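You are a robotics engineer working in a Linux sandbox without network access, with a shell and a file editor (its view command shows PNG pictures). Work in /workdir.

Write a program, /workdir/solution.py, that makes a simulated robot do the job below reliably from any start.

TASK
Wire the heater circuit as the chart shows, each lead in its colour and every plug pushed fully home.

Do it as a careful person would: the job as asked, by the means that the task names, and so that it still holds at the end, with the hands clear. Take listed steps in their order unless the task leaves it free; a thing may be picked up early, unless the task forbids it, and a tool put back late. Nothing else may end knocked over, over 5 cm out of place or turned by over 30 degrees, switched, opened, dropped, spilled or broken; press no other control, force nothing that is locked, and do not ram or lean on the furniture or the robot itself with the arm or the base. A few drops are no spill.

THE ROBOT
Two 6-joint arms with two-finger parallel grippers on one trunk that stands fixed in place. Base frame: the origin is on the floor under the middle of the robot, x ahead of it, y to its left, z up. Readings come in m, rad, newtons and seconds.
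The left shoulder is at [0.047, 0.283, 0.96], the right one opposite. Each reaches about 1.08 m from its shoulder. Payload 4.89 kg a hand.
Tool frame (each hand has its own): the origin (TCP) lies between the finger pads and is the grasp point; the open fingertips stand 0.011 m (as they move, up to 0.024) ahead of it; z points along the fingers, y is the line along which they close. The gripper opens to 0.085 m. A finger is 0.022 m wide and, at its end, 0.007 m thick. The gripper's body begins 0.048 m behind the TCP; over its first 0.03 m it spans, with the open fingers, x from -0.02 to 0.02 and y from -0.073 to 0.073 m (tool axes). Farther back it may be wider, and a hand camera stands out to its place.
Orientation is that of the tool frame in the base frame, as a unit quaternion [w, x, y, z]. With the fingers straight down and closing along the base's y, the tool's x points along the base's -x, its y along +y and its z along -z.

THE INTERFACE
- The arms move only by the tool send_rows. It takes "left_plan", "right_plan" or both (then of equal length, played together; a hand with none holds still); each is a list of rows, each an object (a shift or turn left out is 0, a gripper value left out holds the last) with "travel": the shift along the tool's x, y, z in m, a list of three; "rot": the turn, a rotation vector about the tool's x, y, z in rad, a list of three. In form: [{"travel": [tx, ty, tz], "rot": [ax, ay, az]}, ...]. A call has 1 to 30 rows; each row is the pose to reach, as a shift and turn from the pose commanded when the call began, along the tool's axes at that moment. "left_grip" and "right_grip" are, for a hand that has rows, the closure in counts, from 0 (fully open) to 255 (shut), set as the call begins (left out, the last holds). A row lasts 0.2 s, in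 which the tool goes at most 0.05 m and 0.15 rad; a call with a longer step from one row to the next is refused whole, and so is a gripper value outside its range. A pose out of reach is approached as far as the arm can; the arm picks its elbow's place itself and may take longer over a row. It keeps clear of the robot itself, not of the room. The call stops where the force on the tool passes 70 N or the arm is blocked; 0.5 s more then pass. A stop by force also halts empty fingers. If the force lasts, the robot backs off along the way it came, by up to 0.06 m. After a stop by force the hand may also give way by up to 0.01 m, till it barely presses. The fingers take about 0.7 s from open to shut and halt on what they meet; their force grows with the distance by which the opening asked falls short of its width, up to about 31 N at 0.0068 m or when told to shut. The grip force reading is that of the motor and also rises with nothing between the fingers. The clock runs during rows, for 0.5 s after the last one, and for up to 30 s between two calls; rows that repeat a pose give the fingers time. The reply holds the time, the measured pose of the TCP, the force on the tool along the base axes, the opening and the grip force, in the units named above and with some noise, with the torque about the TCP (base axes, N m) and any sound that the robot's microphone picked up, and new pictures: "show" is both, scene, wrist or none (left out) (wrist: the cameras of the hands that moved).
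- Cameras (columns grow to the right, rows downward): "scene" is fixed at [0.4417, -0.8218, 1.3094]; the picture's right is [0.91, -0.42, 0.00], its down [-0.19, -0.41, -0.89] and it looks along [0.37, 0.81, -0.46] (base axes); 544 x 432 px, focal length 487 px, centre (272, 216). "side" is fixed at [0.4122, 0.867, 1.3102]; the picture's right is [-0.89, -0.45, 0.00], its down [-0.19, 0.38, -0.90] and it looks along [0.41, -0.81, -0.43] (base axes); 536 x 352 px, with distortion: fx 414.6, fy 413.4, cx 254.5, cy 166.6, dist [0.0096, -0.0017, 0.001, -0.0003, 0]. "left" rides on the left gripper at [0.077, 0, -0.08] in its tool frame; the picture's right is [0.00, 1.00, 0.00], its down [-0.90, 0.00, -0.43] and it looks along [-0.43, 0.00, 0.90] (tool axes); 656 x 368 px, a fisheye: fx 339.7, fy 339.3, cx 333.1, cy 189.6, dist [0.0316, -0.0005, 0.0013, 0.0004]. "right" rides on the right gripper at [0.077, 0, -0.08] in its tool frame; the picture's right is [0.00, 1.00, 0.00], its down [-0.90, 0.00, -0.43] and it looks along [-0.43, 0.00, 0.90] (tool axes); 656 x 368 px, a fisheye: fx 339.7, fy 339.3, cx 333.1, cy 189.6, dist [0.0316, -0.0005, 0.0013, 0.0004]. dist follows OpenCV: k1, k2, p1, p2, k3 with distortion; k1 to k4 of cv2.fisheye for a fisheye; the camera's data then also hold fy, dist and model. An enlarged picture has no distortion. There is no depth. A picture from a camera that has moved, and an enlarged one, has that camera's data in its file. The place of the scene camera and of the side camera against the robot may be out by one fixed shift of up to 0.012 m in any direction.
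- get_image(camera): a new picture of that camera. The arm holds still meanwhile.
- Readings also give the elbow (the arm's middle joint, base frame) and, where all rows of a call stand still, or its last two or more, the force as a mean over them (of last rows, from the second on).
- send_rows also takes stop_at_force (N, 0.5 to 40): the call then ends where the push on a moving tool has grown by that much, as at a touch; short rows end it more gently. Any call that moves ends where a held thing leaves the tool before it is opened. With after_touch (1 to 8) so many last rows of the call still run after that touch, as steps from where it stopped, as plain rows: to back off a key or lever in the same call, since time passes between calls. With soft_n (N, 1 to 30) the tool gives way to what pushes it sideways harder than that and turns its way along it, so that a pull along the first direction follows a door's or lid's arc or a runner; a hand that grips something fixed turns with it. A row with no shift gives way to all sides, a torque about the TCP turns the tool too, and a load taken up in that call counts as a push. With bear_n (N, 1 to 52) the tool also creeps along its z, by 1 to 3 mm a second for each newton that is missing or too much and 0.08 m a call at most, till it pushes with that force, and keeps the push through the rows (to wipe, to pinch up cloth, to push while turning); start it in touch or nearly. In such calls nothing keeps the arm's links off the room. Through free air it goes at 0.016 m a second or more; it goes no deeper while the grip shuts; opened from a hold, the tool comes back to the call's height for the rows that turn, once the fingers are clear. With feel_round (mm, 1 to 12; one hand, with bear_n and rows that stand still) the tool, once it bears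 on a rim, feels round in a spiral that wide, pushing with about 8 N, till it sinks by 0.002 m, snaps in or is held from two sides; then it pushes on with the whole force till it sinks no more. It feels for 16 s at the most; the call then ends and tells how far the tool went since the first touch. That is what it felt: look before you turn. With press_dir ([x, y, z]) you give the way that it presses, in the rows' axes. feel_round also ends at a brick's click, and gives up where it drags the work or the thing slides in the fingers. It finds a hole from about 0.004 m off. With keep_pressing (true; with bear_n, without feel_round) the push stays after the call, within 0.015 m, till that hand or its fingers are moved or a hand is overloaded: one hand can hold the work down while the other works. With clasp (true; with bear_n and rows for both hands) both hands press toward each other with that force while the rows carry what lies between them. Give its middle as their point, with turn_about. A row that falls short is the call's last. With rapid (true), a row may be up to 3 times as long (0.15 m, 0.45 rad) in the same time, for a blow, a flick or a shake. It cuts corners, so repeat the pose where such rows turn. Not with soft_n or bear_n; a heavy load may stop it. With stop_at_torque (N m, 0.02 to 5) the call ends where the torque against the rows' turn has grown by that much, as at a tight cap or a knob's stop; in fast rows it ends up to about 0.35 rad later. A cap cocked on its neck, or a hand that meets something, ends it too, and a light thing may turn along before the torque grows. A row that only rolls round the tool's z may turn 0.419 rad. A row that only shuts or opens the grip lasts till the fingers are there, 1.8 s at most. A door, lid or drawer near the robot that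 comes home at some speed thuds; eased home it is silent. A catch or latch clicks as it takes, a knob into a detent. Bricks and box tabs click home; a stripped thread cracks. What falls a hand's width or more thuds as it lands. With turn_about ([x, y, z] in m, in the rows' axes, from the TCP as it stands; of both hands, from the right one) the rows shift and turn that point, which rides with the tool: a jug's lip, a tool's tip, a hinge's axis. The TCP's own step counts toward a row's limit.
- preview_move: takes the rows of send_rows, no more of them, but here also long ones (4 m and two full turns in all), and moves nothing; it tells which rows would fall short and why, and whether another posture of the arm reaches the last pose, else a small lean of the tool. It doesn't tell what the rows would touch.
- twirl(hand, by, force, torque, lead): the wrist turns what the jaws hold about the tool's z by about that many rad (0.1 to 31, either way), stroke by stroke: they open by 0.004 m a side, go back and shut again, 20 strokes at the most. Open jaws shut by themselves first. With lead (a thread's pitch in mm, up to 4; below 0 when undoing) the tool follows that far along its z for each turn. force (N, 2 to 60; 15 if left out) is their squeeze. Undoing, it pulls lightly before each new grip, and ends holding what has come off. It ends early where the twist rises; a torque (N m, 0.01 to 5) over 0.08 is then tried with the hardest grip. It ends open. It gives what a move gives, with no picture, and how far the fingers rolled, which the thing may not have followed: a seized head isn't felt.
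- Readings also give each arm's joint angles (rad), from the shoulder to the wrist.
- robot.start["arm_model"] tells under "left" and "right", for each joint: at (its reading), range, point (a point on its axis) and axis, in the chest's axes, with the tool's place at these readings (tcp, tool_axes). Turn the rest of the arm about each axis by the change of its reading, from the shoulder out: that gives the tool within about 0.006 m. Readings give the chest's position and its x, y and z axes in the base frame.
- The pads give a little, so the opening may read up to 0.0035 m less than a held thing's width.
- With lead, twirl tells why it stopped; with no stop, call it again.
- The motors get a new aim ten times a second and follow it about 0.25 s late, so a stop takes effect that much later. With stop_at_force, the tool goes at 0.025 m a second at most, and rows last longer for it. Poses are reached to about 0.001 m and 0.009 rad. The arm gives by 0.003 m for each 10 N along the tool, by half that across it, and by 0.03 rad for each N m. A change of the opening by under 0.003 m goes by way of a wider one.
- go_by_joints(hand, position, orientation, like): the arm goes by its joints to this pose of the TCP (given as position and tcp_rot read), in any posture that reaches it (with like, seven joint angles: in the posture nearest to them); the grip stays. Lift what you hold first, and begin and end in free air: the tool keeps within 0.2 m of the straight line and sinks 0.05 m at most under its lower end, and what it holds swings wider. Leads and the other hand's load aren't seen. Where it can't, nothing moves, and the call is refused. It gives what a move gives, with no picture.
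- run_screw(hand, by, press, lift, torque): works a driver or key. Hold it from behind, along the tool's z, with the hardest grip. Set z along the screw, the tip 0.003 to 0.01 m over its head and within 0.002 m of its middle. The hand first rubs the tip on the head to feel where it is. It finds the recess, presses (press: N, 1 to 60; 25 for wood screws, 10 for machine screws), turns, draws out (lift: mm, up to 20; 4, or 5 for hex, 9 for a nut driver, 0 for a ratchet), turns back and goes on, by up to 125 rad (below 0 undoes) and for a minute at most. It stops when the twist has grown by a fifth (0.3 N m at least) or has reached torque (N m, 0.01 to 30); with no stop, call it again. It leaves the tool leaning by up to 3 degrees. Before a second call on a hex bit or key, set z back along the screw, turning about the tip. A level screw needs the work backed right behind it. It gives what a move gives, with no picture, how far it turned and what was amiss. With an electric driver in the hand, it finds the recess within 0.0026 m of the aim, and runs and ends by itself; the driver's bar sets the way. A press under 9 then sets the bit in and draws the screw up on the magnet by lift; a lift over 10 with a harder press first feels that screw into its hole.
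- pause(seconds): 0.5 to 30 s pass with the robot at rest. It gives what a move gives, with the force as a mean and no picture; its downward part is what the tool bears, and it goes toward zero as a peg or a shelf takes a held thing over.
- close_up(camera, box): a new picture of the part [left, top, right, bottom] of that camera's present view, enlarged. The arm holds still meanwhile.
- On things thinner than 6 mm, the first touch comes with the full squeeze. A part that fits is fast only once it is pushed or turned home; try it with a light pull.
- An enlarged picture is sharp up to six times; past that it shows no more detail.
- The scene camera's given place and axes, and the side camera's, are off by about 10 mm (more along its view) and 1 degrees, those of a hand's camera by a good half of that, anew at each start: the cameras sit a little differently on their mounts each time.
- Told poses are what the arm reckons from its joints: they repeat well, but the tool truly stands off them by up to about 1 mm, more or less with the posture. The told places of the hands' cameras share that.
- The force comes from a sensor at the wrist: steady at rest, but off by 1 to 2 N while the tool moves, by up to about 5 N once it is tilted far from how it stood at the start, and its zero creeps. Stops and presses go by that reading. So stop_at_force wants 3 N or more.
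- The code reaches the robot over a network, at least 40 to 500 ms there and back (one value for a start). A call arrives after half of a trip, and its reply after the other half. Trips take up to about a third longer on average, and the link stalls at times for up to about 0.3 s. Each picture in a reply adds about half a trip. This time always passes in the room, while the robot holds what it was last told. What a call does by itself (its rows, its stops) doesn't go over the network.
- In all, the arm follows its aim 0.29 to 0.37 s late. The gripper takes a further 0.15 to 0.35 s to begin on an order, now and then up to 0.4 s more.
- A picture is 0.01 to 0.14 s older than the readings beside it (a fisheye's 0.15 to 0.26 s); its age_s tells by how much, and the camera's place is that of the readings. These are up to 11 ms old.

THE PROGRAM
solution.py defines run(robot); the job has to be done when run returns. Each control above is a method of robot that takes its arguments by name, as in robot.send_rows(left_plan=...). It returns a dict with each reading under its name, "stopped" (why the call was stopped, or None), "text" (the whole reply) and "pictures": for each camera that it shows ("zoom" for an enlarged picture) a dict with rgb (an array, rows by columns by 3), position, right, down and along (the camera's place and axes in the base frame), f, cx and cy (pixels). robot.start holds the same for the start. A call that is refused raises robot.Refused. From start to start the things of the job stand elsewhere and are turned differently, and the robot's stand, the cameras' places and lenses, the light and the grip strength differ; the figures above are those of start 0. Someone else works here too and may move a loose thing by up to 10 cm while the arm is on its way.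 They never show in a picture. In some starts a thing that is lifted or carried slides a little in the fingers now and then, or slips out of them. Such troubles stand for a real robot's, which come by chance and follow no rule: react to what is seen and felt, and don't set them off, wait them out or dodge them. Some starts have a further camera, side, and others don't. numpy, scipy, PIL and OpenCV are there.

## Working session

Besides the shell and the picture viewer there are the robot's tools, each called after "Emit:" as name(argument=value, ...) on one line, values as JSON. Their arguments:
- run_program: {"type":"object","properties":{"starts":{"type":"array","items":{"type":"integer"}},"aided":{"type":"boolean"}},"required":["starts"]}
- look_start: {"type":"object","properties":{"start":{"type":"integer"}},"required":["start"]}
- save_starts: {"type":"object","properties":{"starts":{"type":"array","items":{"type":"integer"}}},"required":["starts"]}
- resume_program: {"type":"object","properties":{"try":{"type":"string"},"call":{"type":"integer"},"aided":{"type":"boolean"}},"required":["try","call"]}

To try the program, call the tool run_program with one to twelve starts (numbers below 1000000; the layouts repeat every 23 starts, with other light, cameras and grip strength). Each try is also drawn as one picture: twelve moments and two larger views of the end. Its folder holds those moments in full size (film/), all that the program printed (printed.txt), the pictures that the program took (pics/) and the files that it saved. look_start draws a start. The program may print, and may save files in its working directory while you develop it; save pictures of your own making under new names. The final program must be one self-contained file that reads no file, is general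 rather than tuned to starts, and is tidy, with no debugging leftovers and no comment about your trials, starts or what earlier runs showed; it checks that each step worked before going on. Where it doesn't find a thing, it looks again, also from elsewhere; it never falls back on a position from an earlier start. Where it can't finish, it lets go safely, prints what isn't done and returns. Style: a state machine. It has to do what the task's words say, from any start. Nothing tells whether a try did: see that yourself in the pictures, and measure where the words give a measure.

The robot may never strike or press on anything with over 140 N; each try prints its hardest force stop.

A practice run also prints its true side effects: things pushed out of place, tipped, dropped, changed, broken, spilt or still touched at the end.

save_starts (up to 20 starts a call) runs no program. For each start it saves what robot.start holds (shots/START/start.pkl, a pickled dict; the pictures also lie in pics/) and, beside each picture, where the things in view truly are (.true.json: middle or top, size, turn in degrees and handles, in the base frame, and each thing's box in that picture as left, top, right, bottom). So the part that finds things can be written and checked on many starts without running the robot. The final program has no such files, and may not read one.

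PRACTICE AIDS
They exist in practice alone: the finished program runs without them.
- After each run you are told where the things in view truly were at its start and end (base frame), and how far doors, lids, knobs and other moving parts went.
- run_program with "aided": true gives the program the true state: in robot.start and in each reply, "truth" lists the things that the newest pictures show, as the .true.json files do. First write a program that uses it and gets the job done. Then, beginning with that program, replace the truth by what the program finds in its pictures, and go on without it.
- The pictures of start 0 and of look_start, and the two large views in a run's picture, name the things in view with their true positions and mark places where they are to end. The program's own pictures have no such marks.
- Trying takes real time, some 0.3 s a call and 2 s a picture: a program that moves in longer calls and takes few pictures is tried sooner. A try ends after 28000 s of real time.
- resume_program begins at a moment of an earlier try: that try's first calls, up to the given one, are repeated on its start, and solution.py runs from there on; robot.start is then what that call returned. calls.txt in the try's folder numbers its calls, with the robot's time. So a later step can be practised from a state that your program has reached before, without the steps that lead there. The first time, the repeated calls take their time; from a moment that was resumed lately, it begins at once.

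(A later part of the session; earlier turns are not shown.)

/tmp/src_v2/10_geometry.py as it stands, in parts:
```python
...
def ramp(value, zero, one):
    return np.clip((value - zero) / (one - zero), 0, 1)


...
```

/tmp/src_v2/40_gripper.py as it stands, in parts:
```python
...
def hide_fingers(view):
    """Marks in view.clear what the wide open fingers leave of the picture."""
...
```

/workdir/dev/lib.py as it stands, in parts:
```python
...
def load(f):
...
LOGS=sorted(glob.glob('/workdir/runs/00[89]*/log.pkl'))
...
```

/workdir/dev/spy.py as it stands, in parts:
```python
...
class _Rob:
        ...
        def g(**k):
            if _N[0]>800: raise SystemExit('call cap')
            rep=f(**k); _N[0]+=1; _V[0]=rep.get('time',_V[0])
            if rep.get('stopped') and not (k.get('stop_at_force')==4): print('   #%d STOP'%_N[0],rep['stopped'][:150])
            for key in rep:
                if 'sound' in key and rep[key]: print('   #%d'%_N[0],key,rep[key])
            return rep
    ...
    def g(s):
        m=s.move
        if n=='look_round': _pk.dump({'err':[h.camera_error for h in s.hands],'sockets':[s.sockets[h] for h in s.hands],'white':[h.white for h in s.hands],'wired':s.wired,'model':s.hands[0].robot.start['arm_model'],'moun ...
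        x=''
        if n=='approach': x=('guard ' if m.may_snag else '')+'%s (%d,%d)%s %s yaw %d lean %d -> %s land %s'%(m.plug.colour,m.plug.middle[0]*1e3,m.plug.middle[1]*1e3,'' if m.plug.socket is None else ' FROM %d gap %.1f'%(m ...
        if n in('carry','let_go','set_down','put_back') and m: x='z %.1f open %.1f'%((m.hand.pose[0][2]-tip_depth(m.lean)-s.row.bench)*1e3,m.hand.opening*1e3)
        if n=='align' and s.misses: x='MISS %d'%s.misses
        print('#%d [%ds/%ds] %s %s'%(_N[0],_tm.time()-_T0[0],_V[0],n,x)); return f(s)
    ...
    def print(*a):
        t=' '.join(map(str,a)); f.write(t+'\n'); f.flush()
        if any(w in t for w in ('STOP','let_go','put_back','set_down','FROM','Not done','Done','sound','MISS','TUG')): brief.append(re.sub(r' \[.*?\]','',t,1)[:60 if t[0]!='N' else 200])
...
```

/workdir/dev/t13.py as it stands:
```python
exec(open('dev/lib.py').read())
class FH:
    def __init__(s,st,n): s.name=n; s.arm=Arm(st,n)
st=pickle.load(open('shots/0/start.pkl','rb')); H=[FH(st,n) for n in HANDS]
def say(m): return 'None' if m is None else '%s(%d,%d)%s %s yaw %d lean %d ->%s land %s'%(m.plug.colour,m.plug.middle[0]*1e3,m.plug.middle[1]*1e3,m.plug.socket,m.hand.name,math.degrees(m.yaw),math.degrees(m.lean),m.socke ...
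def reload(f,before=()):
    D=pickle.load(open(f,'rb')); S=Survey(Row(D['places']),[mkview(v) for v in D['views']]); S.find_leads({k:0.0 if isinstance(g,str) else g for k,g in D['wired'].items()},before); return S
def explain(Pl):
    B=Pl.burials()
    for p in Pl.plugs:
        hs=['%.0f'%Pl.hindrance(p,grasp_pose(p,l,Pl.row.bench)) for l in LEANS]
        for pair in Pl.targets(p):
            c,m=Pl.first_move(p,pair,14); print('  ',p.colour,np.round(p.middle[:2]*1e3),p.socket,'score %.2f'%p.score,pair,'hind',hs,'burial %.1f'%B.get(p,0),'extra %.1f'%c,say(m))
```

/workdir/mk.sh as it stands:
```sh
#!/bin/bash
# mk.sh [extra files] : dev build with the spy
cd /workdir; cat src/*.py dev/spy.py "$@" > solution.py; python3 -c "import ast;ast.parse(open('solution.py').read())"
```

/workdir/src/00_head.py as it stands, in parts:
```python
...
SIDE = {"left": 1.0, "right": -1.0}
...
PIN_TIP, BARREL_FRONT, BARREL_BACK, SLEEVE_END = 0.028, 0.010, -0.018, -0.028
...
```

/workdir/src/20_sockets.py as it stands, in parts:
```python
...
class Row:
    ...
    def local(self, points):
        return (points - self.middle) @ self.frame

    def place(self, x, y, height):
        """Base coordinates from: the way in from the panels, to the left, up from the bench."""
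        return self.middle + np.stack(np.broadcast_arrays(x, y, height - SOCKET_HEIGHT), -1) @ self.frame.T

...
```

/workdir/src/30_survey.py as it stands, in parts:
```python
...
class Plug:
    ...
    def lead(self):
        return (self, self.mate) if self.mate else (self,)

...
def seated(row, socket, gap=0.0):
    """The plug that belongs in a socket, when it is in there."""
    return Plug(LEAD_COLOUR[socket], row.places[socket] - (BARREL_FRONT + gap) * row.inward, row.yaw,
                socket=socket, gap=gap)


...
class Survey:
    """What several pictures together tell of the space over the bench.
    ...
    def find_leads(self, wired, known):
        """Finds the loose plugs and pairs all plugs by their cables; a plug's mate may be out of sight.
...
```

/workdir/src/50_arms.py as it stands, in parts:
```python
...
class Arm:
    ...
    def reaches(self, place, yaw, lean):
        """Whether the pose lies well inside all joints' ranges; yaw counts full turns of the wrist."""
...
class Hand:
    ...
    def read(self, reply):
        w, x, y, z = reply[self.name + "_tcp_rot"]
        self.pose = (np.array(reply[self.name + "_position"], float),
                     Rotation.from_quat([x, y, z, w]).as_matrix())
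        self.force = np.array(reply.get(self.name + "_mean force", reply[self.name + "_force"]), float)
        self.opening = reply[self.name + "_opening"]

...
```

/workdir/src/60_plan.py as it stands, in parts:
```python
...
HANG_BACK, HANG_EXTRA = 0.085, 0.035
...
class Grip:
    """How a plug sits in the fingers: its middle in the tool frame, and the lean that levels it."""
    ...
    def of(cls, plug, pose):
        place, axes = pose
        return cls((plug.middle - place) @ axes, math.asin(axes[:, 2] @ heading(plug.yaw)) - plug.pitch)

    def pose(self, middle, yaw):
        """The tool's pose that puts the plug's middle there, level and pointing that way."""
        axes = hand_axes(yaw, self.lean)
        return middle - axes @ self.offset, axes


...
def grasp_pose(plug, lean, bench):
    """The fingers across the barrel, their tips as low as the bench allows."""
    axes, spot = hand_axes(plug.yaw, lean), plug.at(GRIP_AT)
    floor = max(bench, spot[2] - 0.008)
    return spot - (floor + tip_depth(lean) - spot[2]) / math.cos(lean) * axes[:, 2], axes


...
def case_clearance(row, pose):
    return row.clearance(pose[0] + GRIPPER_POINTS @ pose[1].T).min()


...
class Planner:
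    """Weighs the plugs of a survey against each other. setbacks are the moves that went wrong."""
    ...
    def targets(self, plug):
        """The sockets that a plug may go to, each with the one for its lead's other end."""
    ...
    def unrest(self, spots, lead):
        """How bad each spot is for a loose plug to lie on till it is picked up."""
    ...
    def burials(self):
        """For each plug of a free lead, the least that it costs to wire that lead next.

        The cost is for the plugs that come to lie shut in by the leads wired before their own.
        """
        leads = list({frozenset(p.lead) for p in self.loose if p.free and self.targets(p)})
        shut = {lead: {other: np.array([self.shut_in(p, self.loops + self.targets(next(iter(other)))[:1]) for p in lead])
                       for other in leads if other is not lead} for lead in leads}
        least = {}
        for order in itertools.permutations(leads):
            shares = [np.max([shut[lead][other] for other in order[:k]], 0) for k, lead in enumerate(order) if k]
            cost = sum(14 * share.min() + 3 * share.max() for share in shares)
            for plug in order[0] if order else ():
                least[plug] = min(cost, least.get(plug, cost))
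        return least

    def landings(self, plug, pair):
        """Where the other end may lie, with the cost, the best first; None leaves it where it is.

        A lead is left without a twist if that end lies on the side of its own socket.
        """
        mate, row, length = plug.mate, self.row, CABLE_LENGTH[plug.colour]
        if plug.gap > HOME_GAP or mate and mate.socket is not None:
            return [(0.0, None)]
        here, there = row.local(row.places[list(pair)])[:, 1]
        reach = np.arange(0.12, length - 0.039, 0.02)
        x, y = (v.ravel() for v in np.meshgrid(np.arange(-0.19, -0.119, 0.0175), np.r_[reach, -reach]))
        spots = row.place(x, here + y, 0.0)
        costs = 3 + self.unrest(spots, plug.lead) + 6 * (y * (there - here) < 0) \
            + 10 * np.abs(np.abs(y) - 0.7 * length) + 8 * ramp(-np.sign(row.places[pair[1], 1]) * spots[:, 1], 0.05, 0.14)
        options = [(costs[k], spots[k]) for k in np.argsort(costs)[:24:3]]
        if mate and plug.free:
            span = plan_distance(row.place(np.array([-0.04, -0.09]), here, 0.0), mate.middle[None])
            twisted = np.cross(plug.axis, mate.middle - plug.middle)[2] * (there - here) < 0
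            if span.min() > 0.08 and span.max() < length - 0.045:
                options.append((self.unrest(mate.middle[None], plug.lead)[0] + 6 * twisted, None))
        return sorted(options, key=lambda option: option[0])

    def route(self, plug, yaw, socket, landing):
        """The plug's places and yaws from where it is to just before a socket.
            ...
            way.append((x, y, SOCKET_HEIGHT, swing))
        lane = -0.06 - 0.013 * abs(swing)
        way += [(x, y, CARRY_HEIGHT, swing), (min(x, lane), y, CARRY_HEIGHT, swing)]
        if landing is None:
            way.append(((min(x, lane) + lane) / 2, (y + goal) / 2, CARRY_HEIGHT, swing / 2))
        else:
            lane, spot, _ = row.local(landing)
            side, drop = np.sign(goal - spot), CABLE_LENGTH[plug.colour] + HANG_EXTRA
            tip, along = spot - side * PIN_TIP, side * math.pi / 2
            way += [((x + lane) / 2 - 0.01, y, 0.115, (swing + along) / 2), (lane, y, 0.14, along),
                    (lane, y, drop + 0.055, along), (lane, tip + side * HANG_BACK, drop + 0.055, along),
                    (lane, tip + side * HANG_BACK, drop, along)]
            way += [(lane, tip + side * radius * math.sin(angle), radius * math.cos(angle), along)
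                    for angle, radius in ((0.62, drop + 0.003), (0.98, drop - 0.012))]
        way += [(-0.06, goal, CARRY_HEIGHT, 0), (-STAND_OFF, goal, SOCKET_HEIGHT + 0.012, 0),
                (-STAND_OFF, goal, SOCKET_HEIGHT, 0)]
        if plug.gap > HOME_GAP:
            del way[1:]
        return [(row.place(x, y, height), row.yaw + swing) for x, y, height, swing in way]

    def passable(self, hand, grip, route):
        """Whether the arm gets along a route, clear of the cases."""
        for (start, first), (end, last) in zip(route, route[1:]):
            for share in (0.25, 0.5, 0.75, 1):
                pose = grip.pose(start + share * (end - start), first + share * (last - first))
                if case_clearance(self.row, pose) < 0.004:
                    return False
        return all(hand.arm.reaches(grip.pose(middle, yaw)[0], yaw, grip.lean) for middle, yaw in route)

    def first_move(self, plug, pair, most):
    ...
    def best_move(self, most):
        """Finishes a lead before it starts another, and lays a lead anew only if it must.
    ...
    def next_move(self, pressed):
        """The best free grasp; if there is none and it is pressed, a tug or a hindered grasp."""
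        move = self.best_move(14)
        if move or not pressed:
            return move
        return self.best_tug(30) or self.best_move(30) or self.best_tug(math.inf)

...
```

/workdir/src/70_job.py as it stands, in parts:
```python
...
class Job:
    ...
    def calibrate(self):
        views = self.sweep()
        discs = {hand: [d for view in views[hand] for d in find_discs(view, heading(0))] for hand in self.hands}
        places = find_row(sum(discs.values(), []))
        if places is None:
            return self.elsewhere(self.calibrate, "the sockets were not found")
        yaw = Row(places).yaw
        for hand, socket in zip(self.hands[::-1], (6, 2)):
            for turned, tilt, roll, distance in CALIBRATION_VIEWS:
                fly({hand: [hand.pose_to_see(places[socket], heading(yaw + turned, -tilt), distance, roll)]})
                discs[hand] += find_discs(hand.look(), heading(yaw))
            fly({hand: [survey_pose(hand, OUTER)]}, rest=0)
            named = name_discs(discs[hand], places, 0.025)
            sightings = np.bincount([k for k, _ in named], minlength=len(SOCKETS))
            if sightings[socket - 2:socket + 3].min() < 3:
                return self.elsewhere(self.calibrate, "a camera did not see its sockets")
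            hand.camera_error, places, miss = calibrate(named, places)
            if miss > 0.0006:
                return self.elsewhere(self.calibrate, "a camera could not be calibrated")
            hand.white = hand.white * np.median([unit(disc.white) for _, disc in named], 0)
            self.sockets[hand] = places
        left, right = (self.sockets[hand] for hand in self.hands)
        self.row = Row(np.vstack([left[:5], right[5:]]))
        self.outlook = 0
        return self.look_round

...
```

```bash
cd /workdir && python3 - <<'EOF'
f='/workdir/src/70_job.py'
s=open(f).read()
a='''            if sightings[socket - 2:socket + 3].min() < 3:'''
assert a in s
open(f,'w').write(s.replace(a,'''            if np.any(sightings[SIDE[hand.name] * places[:, 1] > 0] < 3):'''))
EOF
cat > dev/t19.py <<'EOF'
exec(open('dev/t13.py').read())
# play the whole order offline: every chosen lead is put in its sockets as an ideal U
def ideal(row,a,b):
    A,B=seated(row,a),seated(row,b); A.mate,B.mate=B,A; ya,yb=row.local(row.places[[a,b]])[:,1]; r=min(abs(ya-yb)/2,0.05); s=np.sign(yb-ya)
    for P,y,s in ((A,ya,s),(B,yb,-s)):
        t=np.linspace(0,math.pi/2,16); xs=np.r_[np.arange(-0.038,-0.13+r,-0.004),-0.13+r-r*np.sin(t)]; ys=np.r_[np.full(len(xs)-16,y),y+s*r*(1-np.cos(t))]
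        e=np.arange(ys[-1],(ya+yb)/2,s*0.004); xs=np.r_[xs,np.full(len(e),-0.13)]; ys=np.r_[ys,e]
        P.cable=row.place(xs,ys,np.interp(xs,[-0.13,-0.04],[0.02,0.045]))
    return [A,B]
SS=[]
for f in LOGS:
    L=load(f); S=Survey(L['row'],[hide_fingers(e[1]) for e in L['survey']]); S.find_leads({},[]); SS.append((L['start'],S))
    if len(sys.argv)>1 and L['start'] not in map(int,sys.argv[1:]): SS.pop()
    if not SS: continue
    n,S=SS.pop(); out=[]; t=time.time()
    for k in range(5):
        Pl=Planner(S,H,[]); m=Pl.best_move(14)
        if m is None: out.append('STUCK '+say(Pl.next_move(True))); break
        b=[p[1] for p in Pl.targets(m.plug) if p[0]==m.socket][0]
        tw='' if m.landing is None else ' T' if (m.landing[1]-S.row.places[m.socket,1])*(m.socket-b)<0 else ''
        out.append('%s>%d%s b%.0f %s%s'%(m.plug.colour[:3],m.socket,'g' if m.may_snag else '',Pl.burials()[m.plug],'stay' if m.landing is None else '(%d,%d)'%tuple(np.round((S.row.local(m.landing)[:2]-[0,S.row.local(S.row.places[m.socket])[1]])*1e3)),tw))
        S.plugs=[p for p in S.plugs if p not in m.plug.lead]+ideal(S.row,m.socket,b)
    print(n,'%.0fs'%(time.time()-t),' | '.join(out),flush=True)
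EOF
python3 dev/t19.py
```

```text
11 6s red>2 b6 (-120,220) | blu>7 b6 (-172,-180) | yel>8 b3 (-137,180) | bla>5g b0 (-173,140) | red>3 b0 stay
17 6s blu>7 b6 (-137,-180) | yel>8 b3 (-120,180) | red>4 b3 (-172,200) | bla>5g b0 (-172,260) | red>1 b0 stay
1 6s red>4 b4 (-120,180) | red>2 b4 (-120,180) | blu>7 b17 (-172,-180) | yel>8 b17 (-155,180) | STUCK black(740,-167)None right yaw -5 lean 2 ->None land None
10 3s blu>9 b3 stay | red>4 b3 stay | bla>0 b3 (-172,-260) | red>2 b0 (-120,180) | yel>8 b0 (-172,180)
13 5s blu>9 b0 stay | red>4 b0 (-172,200) | bla>5 b0 stay | red>2 b0 (-120,180) | yel>8 b0 (-172,180)
14 3s blu>7 b3 (-137,-180) | red>4 b3 (-172,180) | bla>5 b3 (-172,260) | yel>8 b0 (-172,160) | red>2 b0 (-120,180)
16 4s red>4 b8 stay | red>2 b5 (-120,180) | blu>9 b20 stay | yel>8g b17 (-155,180) | STUCK black(742,-269)None right yaw -6 lean 2 ->None land None
19 5s red>3 b6 (-173,-180) | red>2 b6 (-120,180) | yel>6 b20 (-138,-180) | blu>7g b17 (-137,-180) | STUCK black(739,-40)None right yaw 1 lean 2 ->None land None
2 2s blu>9 b1 (-120,220) | red>3 b1 (-173,-220) | bla>5 b1 (-173,260) | yel>8g b0 (-172,180) | red>2 b0 (-120,180)
21 7s blu>9 b3 (-155,160) | yel>6g b3 (-173,-180) | bla>5 b3 (-155,160) | red>3g b0 (-173,-140) | red>2g b0 (-120,180)
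3 5s red>4 b0 (-120,160) | red>2 b0 (-120,180) | bla>5g b0 (-172,260) | blu>7 b0 (-137,-180) | yel>8 b0 (-172,180)
4 1s red>4 b3 stay | bla>5 b3 stay | blu>7 b3 stay | yel>8 b0 (-172,180) | red>2 b0 (-120,180)
7 4s red>3 b4 stay | red>1 b4 stay | bla>5g b1 (-172,260) | blu>7g b0 (-172,-180) | yel>8 b0 (-172,180)
8 2s bla>5 b3 stay | blu>9 b3 stay | red>1 b3 stay | red>3g b0 (-172,-140) | yel>8 b0 stay
```

```bash
cd /workdir && sed -i 's/        b=\[p\[1\] for p/        if len(sys.argv)>1 and Pl.burials()[m.plug]>14: explain(Pl); break\n        b=[p[1] for p/' dev/t19.py && python3 dev/t19.py 1 16 19 | grep -v -e "blue" -e "yellow"
```

```text
   black [ 777. -173.] None score 0.79 (0, 5) hind ['0', '0', '0', '0'] burial 1.3 extra 24.6 black(777,-173)None left yaw -7 lean 14 ->0 land None
   black [ 777. -173.] None score 0.79 (5, 0) hind ['0', '0', '0', '0'] burial 1.3 extra 18.6 black(777,-173)None right yaw -7 lean 14 ->5 land None
   black [816.  74.] None score 0.79 (0, 5) hind ['16', '16', '16', '16'] burial 1.3 extra inf None
   black [816.  74.] None score 0.79 (5, 0) hind ['16', '16', '16', '16'] burial 1.3 extra inf None
1 7s red>4 b4 (-120,180) | red>2 b4 (-120,180)
   black [ 804. -272.] None score 0.80 (0, 5) hind ['0', '0', '0', '0'] burial 2.3 extra inf None
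   black [ 804. -272.] None score 0.80 (5, 0) hind ['0', '0', '0', '0'] burial 2.3 extra 19.7 black(803,-272)None right yaw 0 lean 14 ->5 land None
   black [820. -42.] None score 0.77 (0, 5) hind ['16', '16', '17', '16'] burial 2.3 extra inf None
   black [820. -42.] None score 0.77 (5, 0) hind ['16', '16', '17', '16'] burial 2.3 extra inf None
16 4s red>4 b8 stay | red>2 b5 (-120,180)
   black [788. -39.] None score 0.78 (0, 5) hind ['19', '22', '19', '24'] burial 3.4 extra inf None
   black [788. -39.] None score 0.78 (5, 0) hind ['19', '22', '19', '24'] burial 3.4 extra inf None
   black [ 764. -261.] None score 0.65 (0, 5) hind ['9', '9', '9', '9'] burial 3.4 extra 27.3 black(763,-261)None left yaw 0 lean 20 ->0 land None
   black [ 764. -261.] None score 0.65 (5, 0) hind ['9', '9', '9', '9'] burial 3.4 extra 21.2 black(763,-261)None right yaw 0 lean 14 ->5 land None
19 6s red>3 b6 (-173,-180) | red>2 b6 (-120,180)
```

```bash
cd /workdir && cat > /tmp/b.py <<'EOF'
        if len(sys.argv)>1 and Pl.burials()[m.plug]>14:
            p=min([q for q in S.plugs if q.colour=='black'],key=lambda q:q.middle[1]); g=Grip.of(p,grasp_pose(p,0.26,S.row.bench)); print('face',S.row.middle)
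            for pair in ((5,0),(0,5)):
              for c,l in Pl.landings(p,pair)[:5]:
                if l is None: print(pair,'%.1f stay'%c); continue
                R=Pl.route(p,p.yaw,pair[0],l)
                print(pair,'%.1f'%c,np.round(S.row.local(l)[:2]*1e3),[''.join('X.'[h.arm.reaches(g.pose(a,y)[0],y,g.lean)] for a,y in R) for h in H])
            break
EOF
python3 - <<'EOF'
s=open('/workdir/dev/t19.py').read().split('\n')
i=[k for k,l in enumerate(s) if 'explain(Pl); break' in l][0]
s[i]=open('/tmp/b.py').read().rstrip('\n')
open('/tmp/t19b.py','w').write('\n'.join(s))
EOF
python3 /tmp/t19b.py 1 16 19; python3 - <<'EOF'
import pickle,numpy as np
st=pickle.load(open('/workdir/shots/0/start.pkl','rb'))
m=st['arm_model']['right']
for k in ('at','range','point','axis'): print(k,np.round(m[k],3).tolist())
EOF
```

```text
face [0.8896 0.0163 0.7856]
(5, 0) 3.1 [-172.  224.] ['....X.......', '.....XXX....']
(5, 0) 3.1 [-155.  244.] ['....X.......', '....XXXX....']
(5, 0) 3.3 [-172.  264.] ['....X.......', '.....XXX....']
(5, 0) 3.4 [-155.  224.] ['....X.......', '....XXXX....']
(5, 0) 3.5 [-120.  284.] ['....X.......', '....XXXX....']
(0, 5) 3.8 [-172.  -97.] ['...XXXX.....', '.........XXX']
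(0, 5) 4.6 [-190.    3.] ['...XXX......', '.....X.XXXXX']
(0, 5) 6.0 [-172.   43.] ['...XXX......', '.....XXXXXXX']
(0, 5) 6.4 [-190.  -77.] ['...XXXX.....', '.........XXX']
(0, 5) 7.4 [-155.   23.] ['...XXXX.....', '.....XXXXXXX']
1 5s red>4 b4 (-120,180) | red>2 b4 (-120,180)
face [ 0.8898 -0.0841  0.7848]
(5, 0) 3.1 [-173.  224.] ['XX..X.......', '.....XX.....']
(5, 0) 3.1 [-155.  244.] ['XX.XX.......', '.....XX.....']
(5, 0) 3.3 [-173.  264.] ['XX..X.......', '.....XX.....']
(5, 0) 3.4 [-155.  224.] ['XX.XX.......', '.....XX.....']
(5, 0) 3.5 [-120.  284.] ['XXXXX.......', '....XXXX....']
(0, 5) 3.1 [-173.  -17.] ['XXXXXXX.....', '..........XX']
(0, 5) 3.1 [-138.  -37.] ['XXXXXXX.....', '..........XX']
(0, 5) 3.3 [-173.  -57.] ['XXXXXXX.....', '..........XX']
(0, 5) 3.3 [-155.  -57.] ['XXXXXXX.....', '..........XX']
(0, 5) 3.6 [-190.  -37.] ['XXXXXXX.....', '..........XX']
16 3s red>4 b8 stay | red>2 b5 (-120,180)
face [ 0.8906 -0.0845  0.7853]
(5, 0) 3.1 [-173.  225.] ['XX..X.......', '.....XX.....']
(5, 0) 3.1 [-155.  245.] ['XX.XX.......', '.....XX.....']
(5, 0) 3.3 [-173.  265.] ['XX..X.......', '.....XX.....']
(5, 0) 3.3 [-155.  225.] ['XX.XX.......', '.....XX.....']
(5, 0) 3.5 [-120.  285.] ['XX.XX.......', '....XXXX....']
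(0, 5) 3.8 [-172.    4.] ['XXXXXXX.....', '..........XX']
(0, 5) 4.1 [-173.   24.] ['XXXXXXX.....', '........X.XX']
(0, 5) 4.3 [-173.  104.] ['XXXXXXX.....', '.....X.XX.XX']
(0, 5) 4.4 [-190.   64.] ['XXXXXXX.....', '.......XX.XX']
(0, 5) 4.6 [-173.  -16.] ['XXXXXXX.....', '..........XX']
19 4s red>3 b6 (-173,-180) | red>2 b6 (-120,180)
at [0.116, -0.047, 0.0, 1.753, 1.706, 1.57, 0.116]
range [[-2.967, 2.967], [-1.658, 1.955], [0.0, 0.0], [0.035, 2.862], [-1.152, 4.765], [-2.967, 2.967], [-3.054, 3.054]]
point [[0.06, -0.42, 0.0], [0.044, -0.283, 0.0], [0.044, -0.283, 0.0], [0.039, -0.415, 0.424], [0.425, -0.37, 0.372], [0.41, -0.244, 0.372], [0.51, -0.233, 0.272]]
axis [[0.0, 0.0, 1.0], [-0.116, 0.993, 0.0], [0.0, 0.0, 0.0], [-0.116, 0.993, 0.0], [0.116, -0.993, 0.0], [-0.993, -0.116, -0.0], [0.0, 0.0, -1.0]]
```

```bash
cd /workdir && python3 - <<'EOF'
def sub(f,a,b):
    s=open(f).read(); assert s.count(a)==1,(f,a); open(f,'w').write(s.replace(a,b))
f='/workdir/src/60_plan.py'
sub(f,'''        x, y = (v.ravel() for v in np.meshgrid(np.arange(-0.19, -0.119, 0.0175), np.r_[reach, -reach]))
''','''        x, y = np.meshgrid(np.arange(-0.19, -0.119, 0.0175), np.r_[reach, -reach])
''')
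sub(f,'''        costs = 3 + self.unrest(spots, plug.lead) + 6 * (y * (there - here) < 0) \\
            + 10 * np.abs(np.abs(y) - 0.7 * length) + 8 * ramp(-np.sign(row.places[pair[1], 1]) * spots[:, 1], 0.05, 0.14)
        options = [(costs[k], spots[k]) for k in np.argsort(costs)[:24:3]]
''','''        costs = 3 + self.unrest(spots.reshape(-1, 3), plug.lead).reshape(x.shape) + 6 * (y * (there - here) < 0) \\
            + 10 * np.abs(np.abs(y) - 0.7 * length) + 10 * np.abs(x + 0.145) \\
            + 8 * ramp(-np.sign(row.places[pair[1], 1]) * spots[..., 1], 0.05, 0.14)
        options = [(line.min(), places[line.argmin()]) for line, places in zip(costs, spots)]
''')
sub(f,'''            tip, along = spot - side * PIN_TIP, side * math.pi / 2
            way += [((x + lane) / 2 - 0.01, y, 0.115, (swing + along) / 2), (lane, y, 0.14, along),
                    (lane, y, drop + 0.055, along), (lane, tip + side * HANG_BACK, drop + 0.055, along),
                    (lane, tip + side * HANG_BACK, drop, along)]
''','''            tip, along = spot - side * PIN_TIP, side * math.pi / 2
            over = tip + side * HANG_BACK
            rise = np.median([y, row.local(plug.lead[-1].middle)[1] + side * HANG_BACK, over])
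            way += [((x + lane) / 2 - 0.01, y, 0.115, (swing + along) / 2), (lane, y, 0.14, along),
                    (lane, rise, drop + 0.055, along), (lane, over, drop + 0.055, along), (lane, over, drop, along)]
''')
sub(f,'''        for (start, first), (end, last) in zip(route, route[1:]):
            for share in (0.25, 0.5, 0.75, 1):
                pose = grip.pose(start + share * (end - start), first + share * (last - first))
                if case_clearance(self.row, pose) < 0.004:
                    return False
        return all(hand.arm.reaches(grip.pose(middle, yaw)[0], yaw, grip.lean) for middle, yaw in route)
''','''        between = (grip.pose(start + share * (end - start), first + share * (last - first))
                   for (start, first), (end, last) in zip(route, route[1:]) for share in (0.25, 0.5, 0.75, 1))
        return all(hand.arm.reaches(grip.pose(middle, yaw)[0], yaw, grip.lean)
                   for middle, yaw in sorted(route, key=lambda point: -point[0][2])) \\
            and all(case_clearance(self.row, pose) > 0.004 for pose in between)
''')
EOF
python3 dev/t19.py
```

```text
11 3s red>2 b6 (-137,220) | blu>7 b6 (-172,-180) | yel>8 b3 (-137,180) | bla>5g b0 (-155,140) | red>3 b0 stay
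17 3s blu>7 b6 (-137,-180) | yel>8 b3 (-120,180) | red>4 b3 (-155,200) | bla>5g b0 (-137,260) | red>1 b0 stay
1 2s red>4 b4 (-137,180) | bla>5g b1 (-137,260) | blu>7g b0 (-137,-160) | yel>8 b0 stay | red>2 b0 (-137,180)
10 3s blu>9 b3 stay | red>4 b3 stay | bla>0 b3 (-137,-280) | red>2 b0 (-137,180) | yel>8 b0 (-172,180)
13 3s blu>9 b0 stay | red>4 b0 (-155,200) | bla>5 b0 stay | red>2 b0 (-138,180) | yel>8 b0 (-172,180)
14 2s blu>7 b3 (-137,-180) | red>4 b3 (-137,200) | bla>5 b3 (-137,260) | yel>8 b0 (-172,160) | red>2 b0 (-137,180)
16 2s red>4 b8 stay | red>2 b5 (-138,180) | bla>5g b2 (-155,-280) T | blu>7 b3 stay | yel>8g b0 (-173,180)
19 3s red>3 b6 (-173,-180) | red>2 b6 (-138,180) | yel>6 b20 (-138,-180) | blu>7g b17 (-137,-180) | STUCK black(739,-40)None right yaw 1 lean 2 ->None land None
2 2s blu>9 b1 (-137,220) | red>4 b1 (-137,200) | bla>5 b1 (-137,260) | yel>8g b0 (-172,180) | red>2 b0 (-137,180)
21 4s blu>9 b3 (-137,160) | yel>6g b3 (-155,-180) | bla>5 b3 (-137,160) | red>3g b0 (-155,-140) | red>2g b0 (-137,180)
3 4s red>4 b0 (-120,160) | red>2 b0 (-137,180) | bla>5g b0 (-137,280) | blu>7 b0 (-137,-180) | yel>8 b0 (-172,180)
4 1s red>4 b3 stay | bla>5 b3 stay | blu>7 b3 stay | yel>8 b0 (-172,180) | red>2 b0 (-137,180)
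7 2s red>3 b4 stay | bla>5g b1 (-137,260) | red>1 b1 stay | blu>7g b0 (-137,-180) | yel>8 b0 (-172,180)
8 2s bla>5 b3 stay | blu>9 b3 stay | red>1 b3 stay | red>3g b0 (-155,-140) | yel>8 b0 stay
```

```bash
cd /workdir && sed -i 's/cost = sum(14 \* share.min()/cost = sum(20 * share.min()/' src/60_plan.py && python3 dev/t19.py 19 && ./mk.sh
```

```text
19 2s red>3 b6 (-173,-180) | red>2 b6 (-138,180) | bla>5g b3 stay | blu>9g b3 (-155,180) | yel>8g b0 (-173,180)
```

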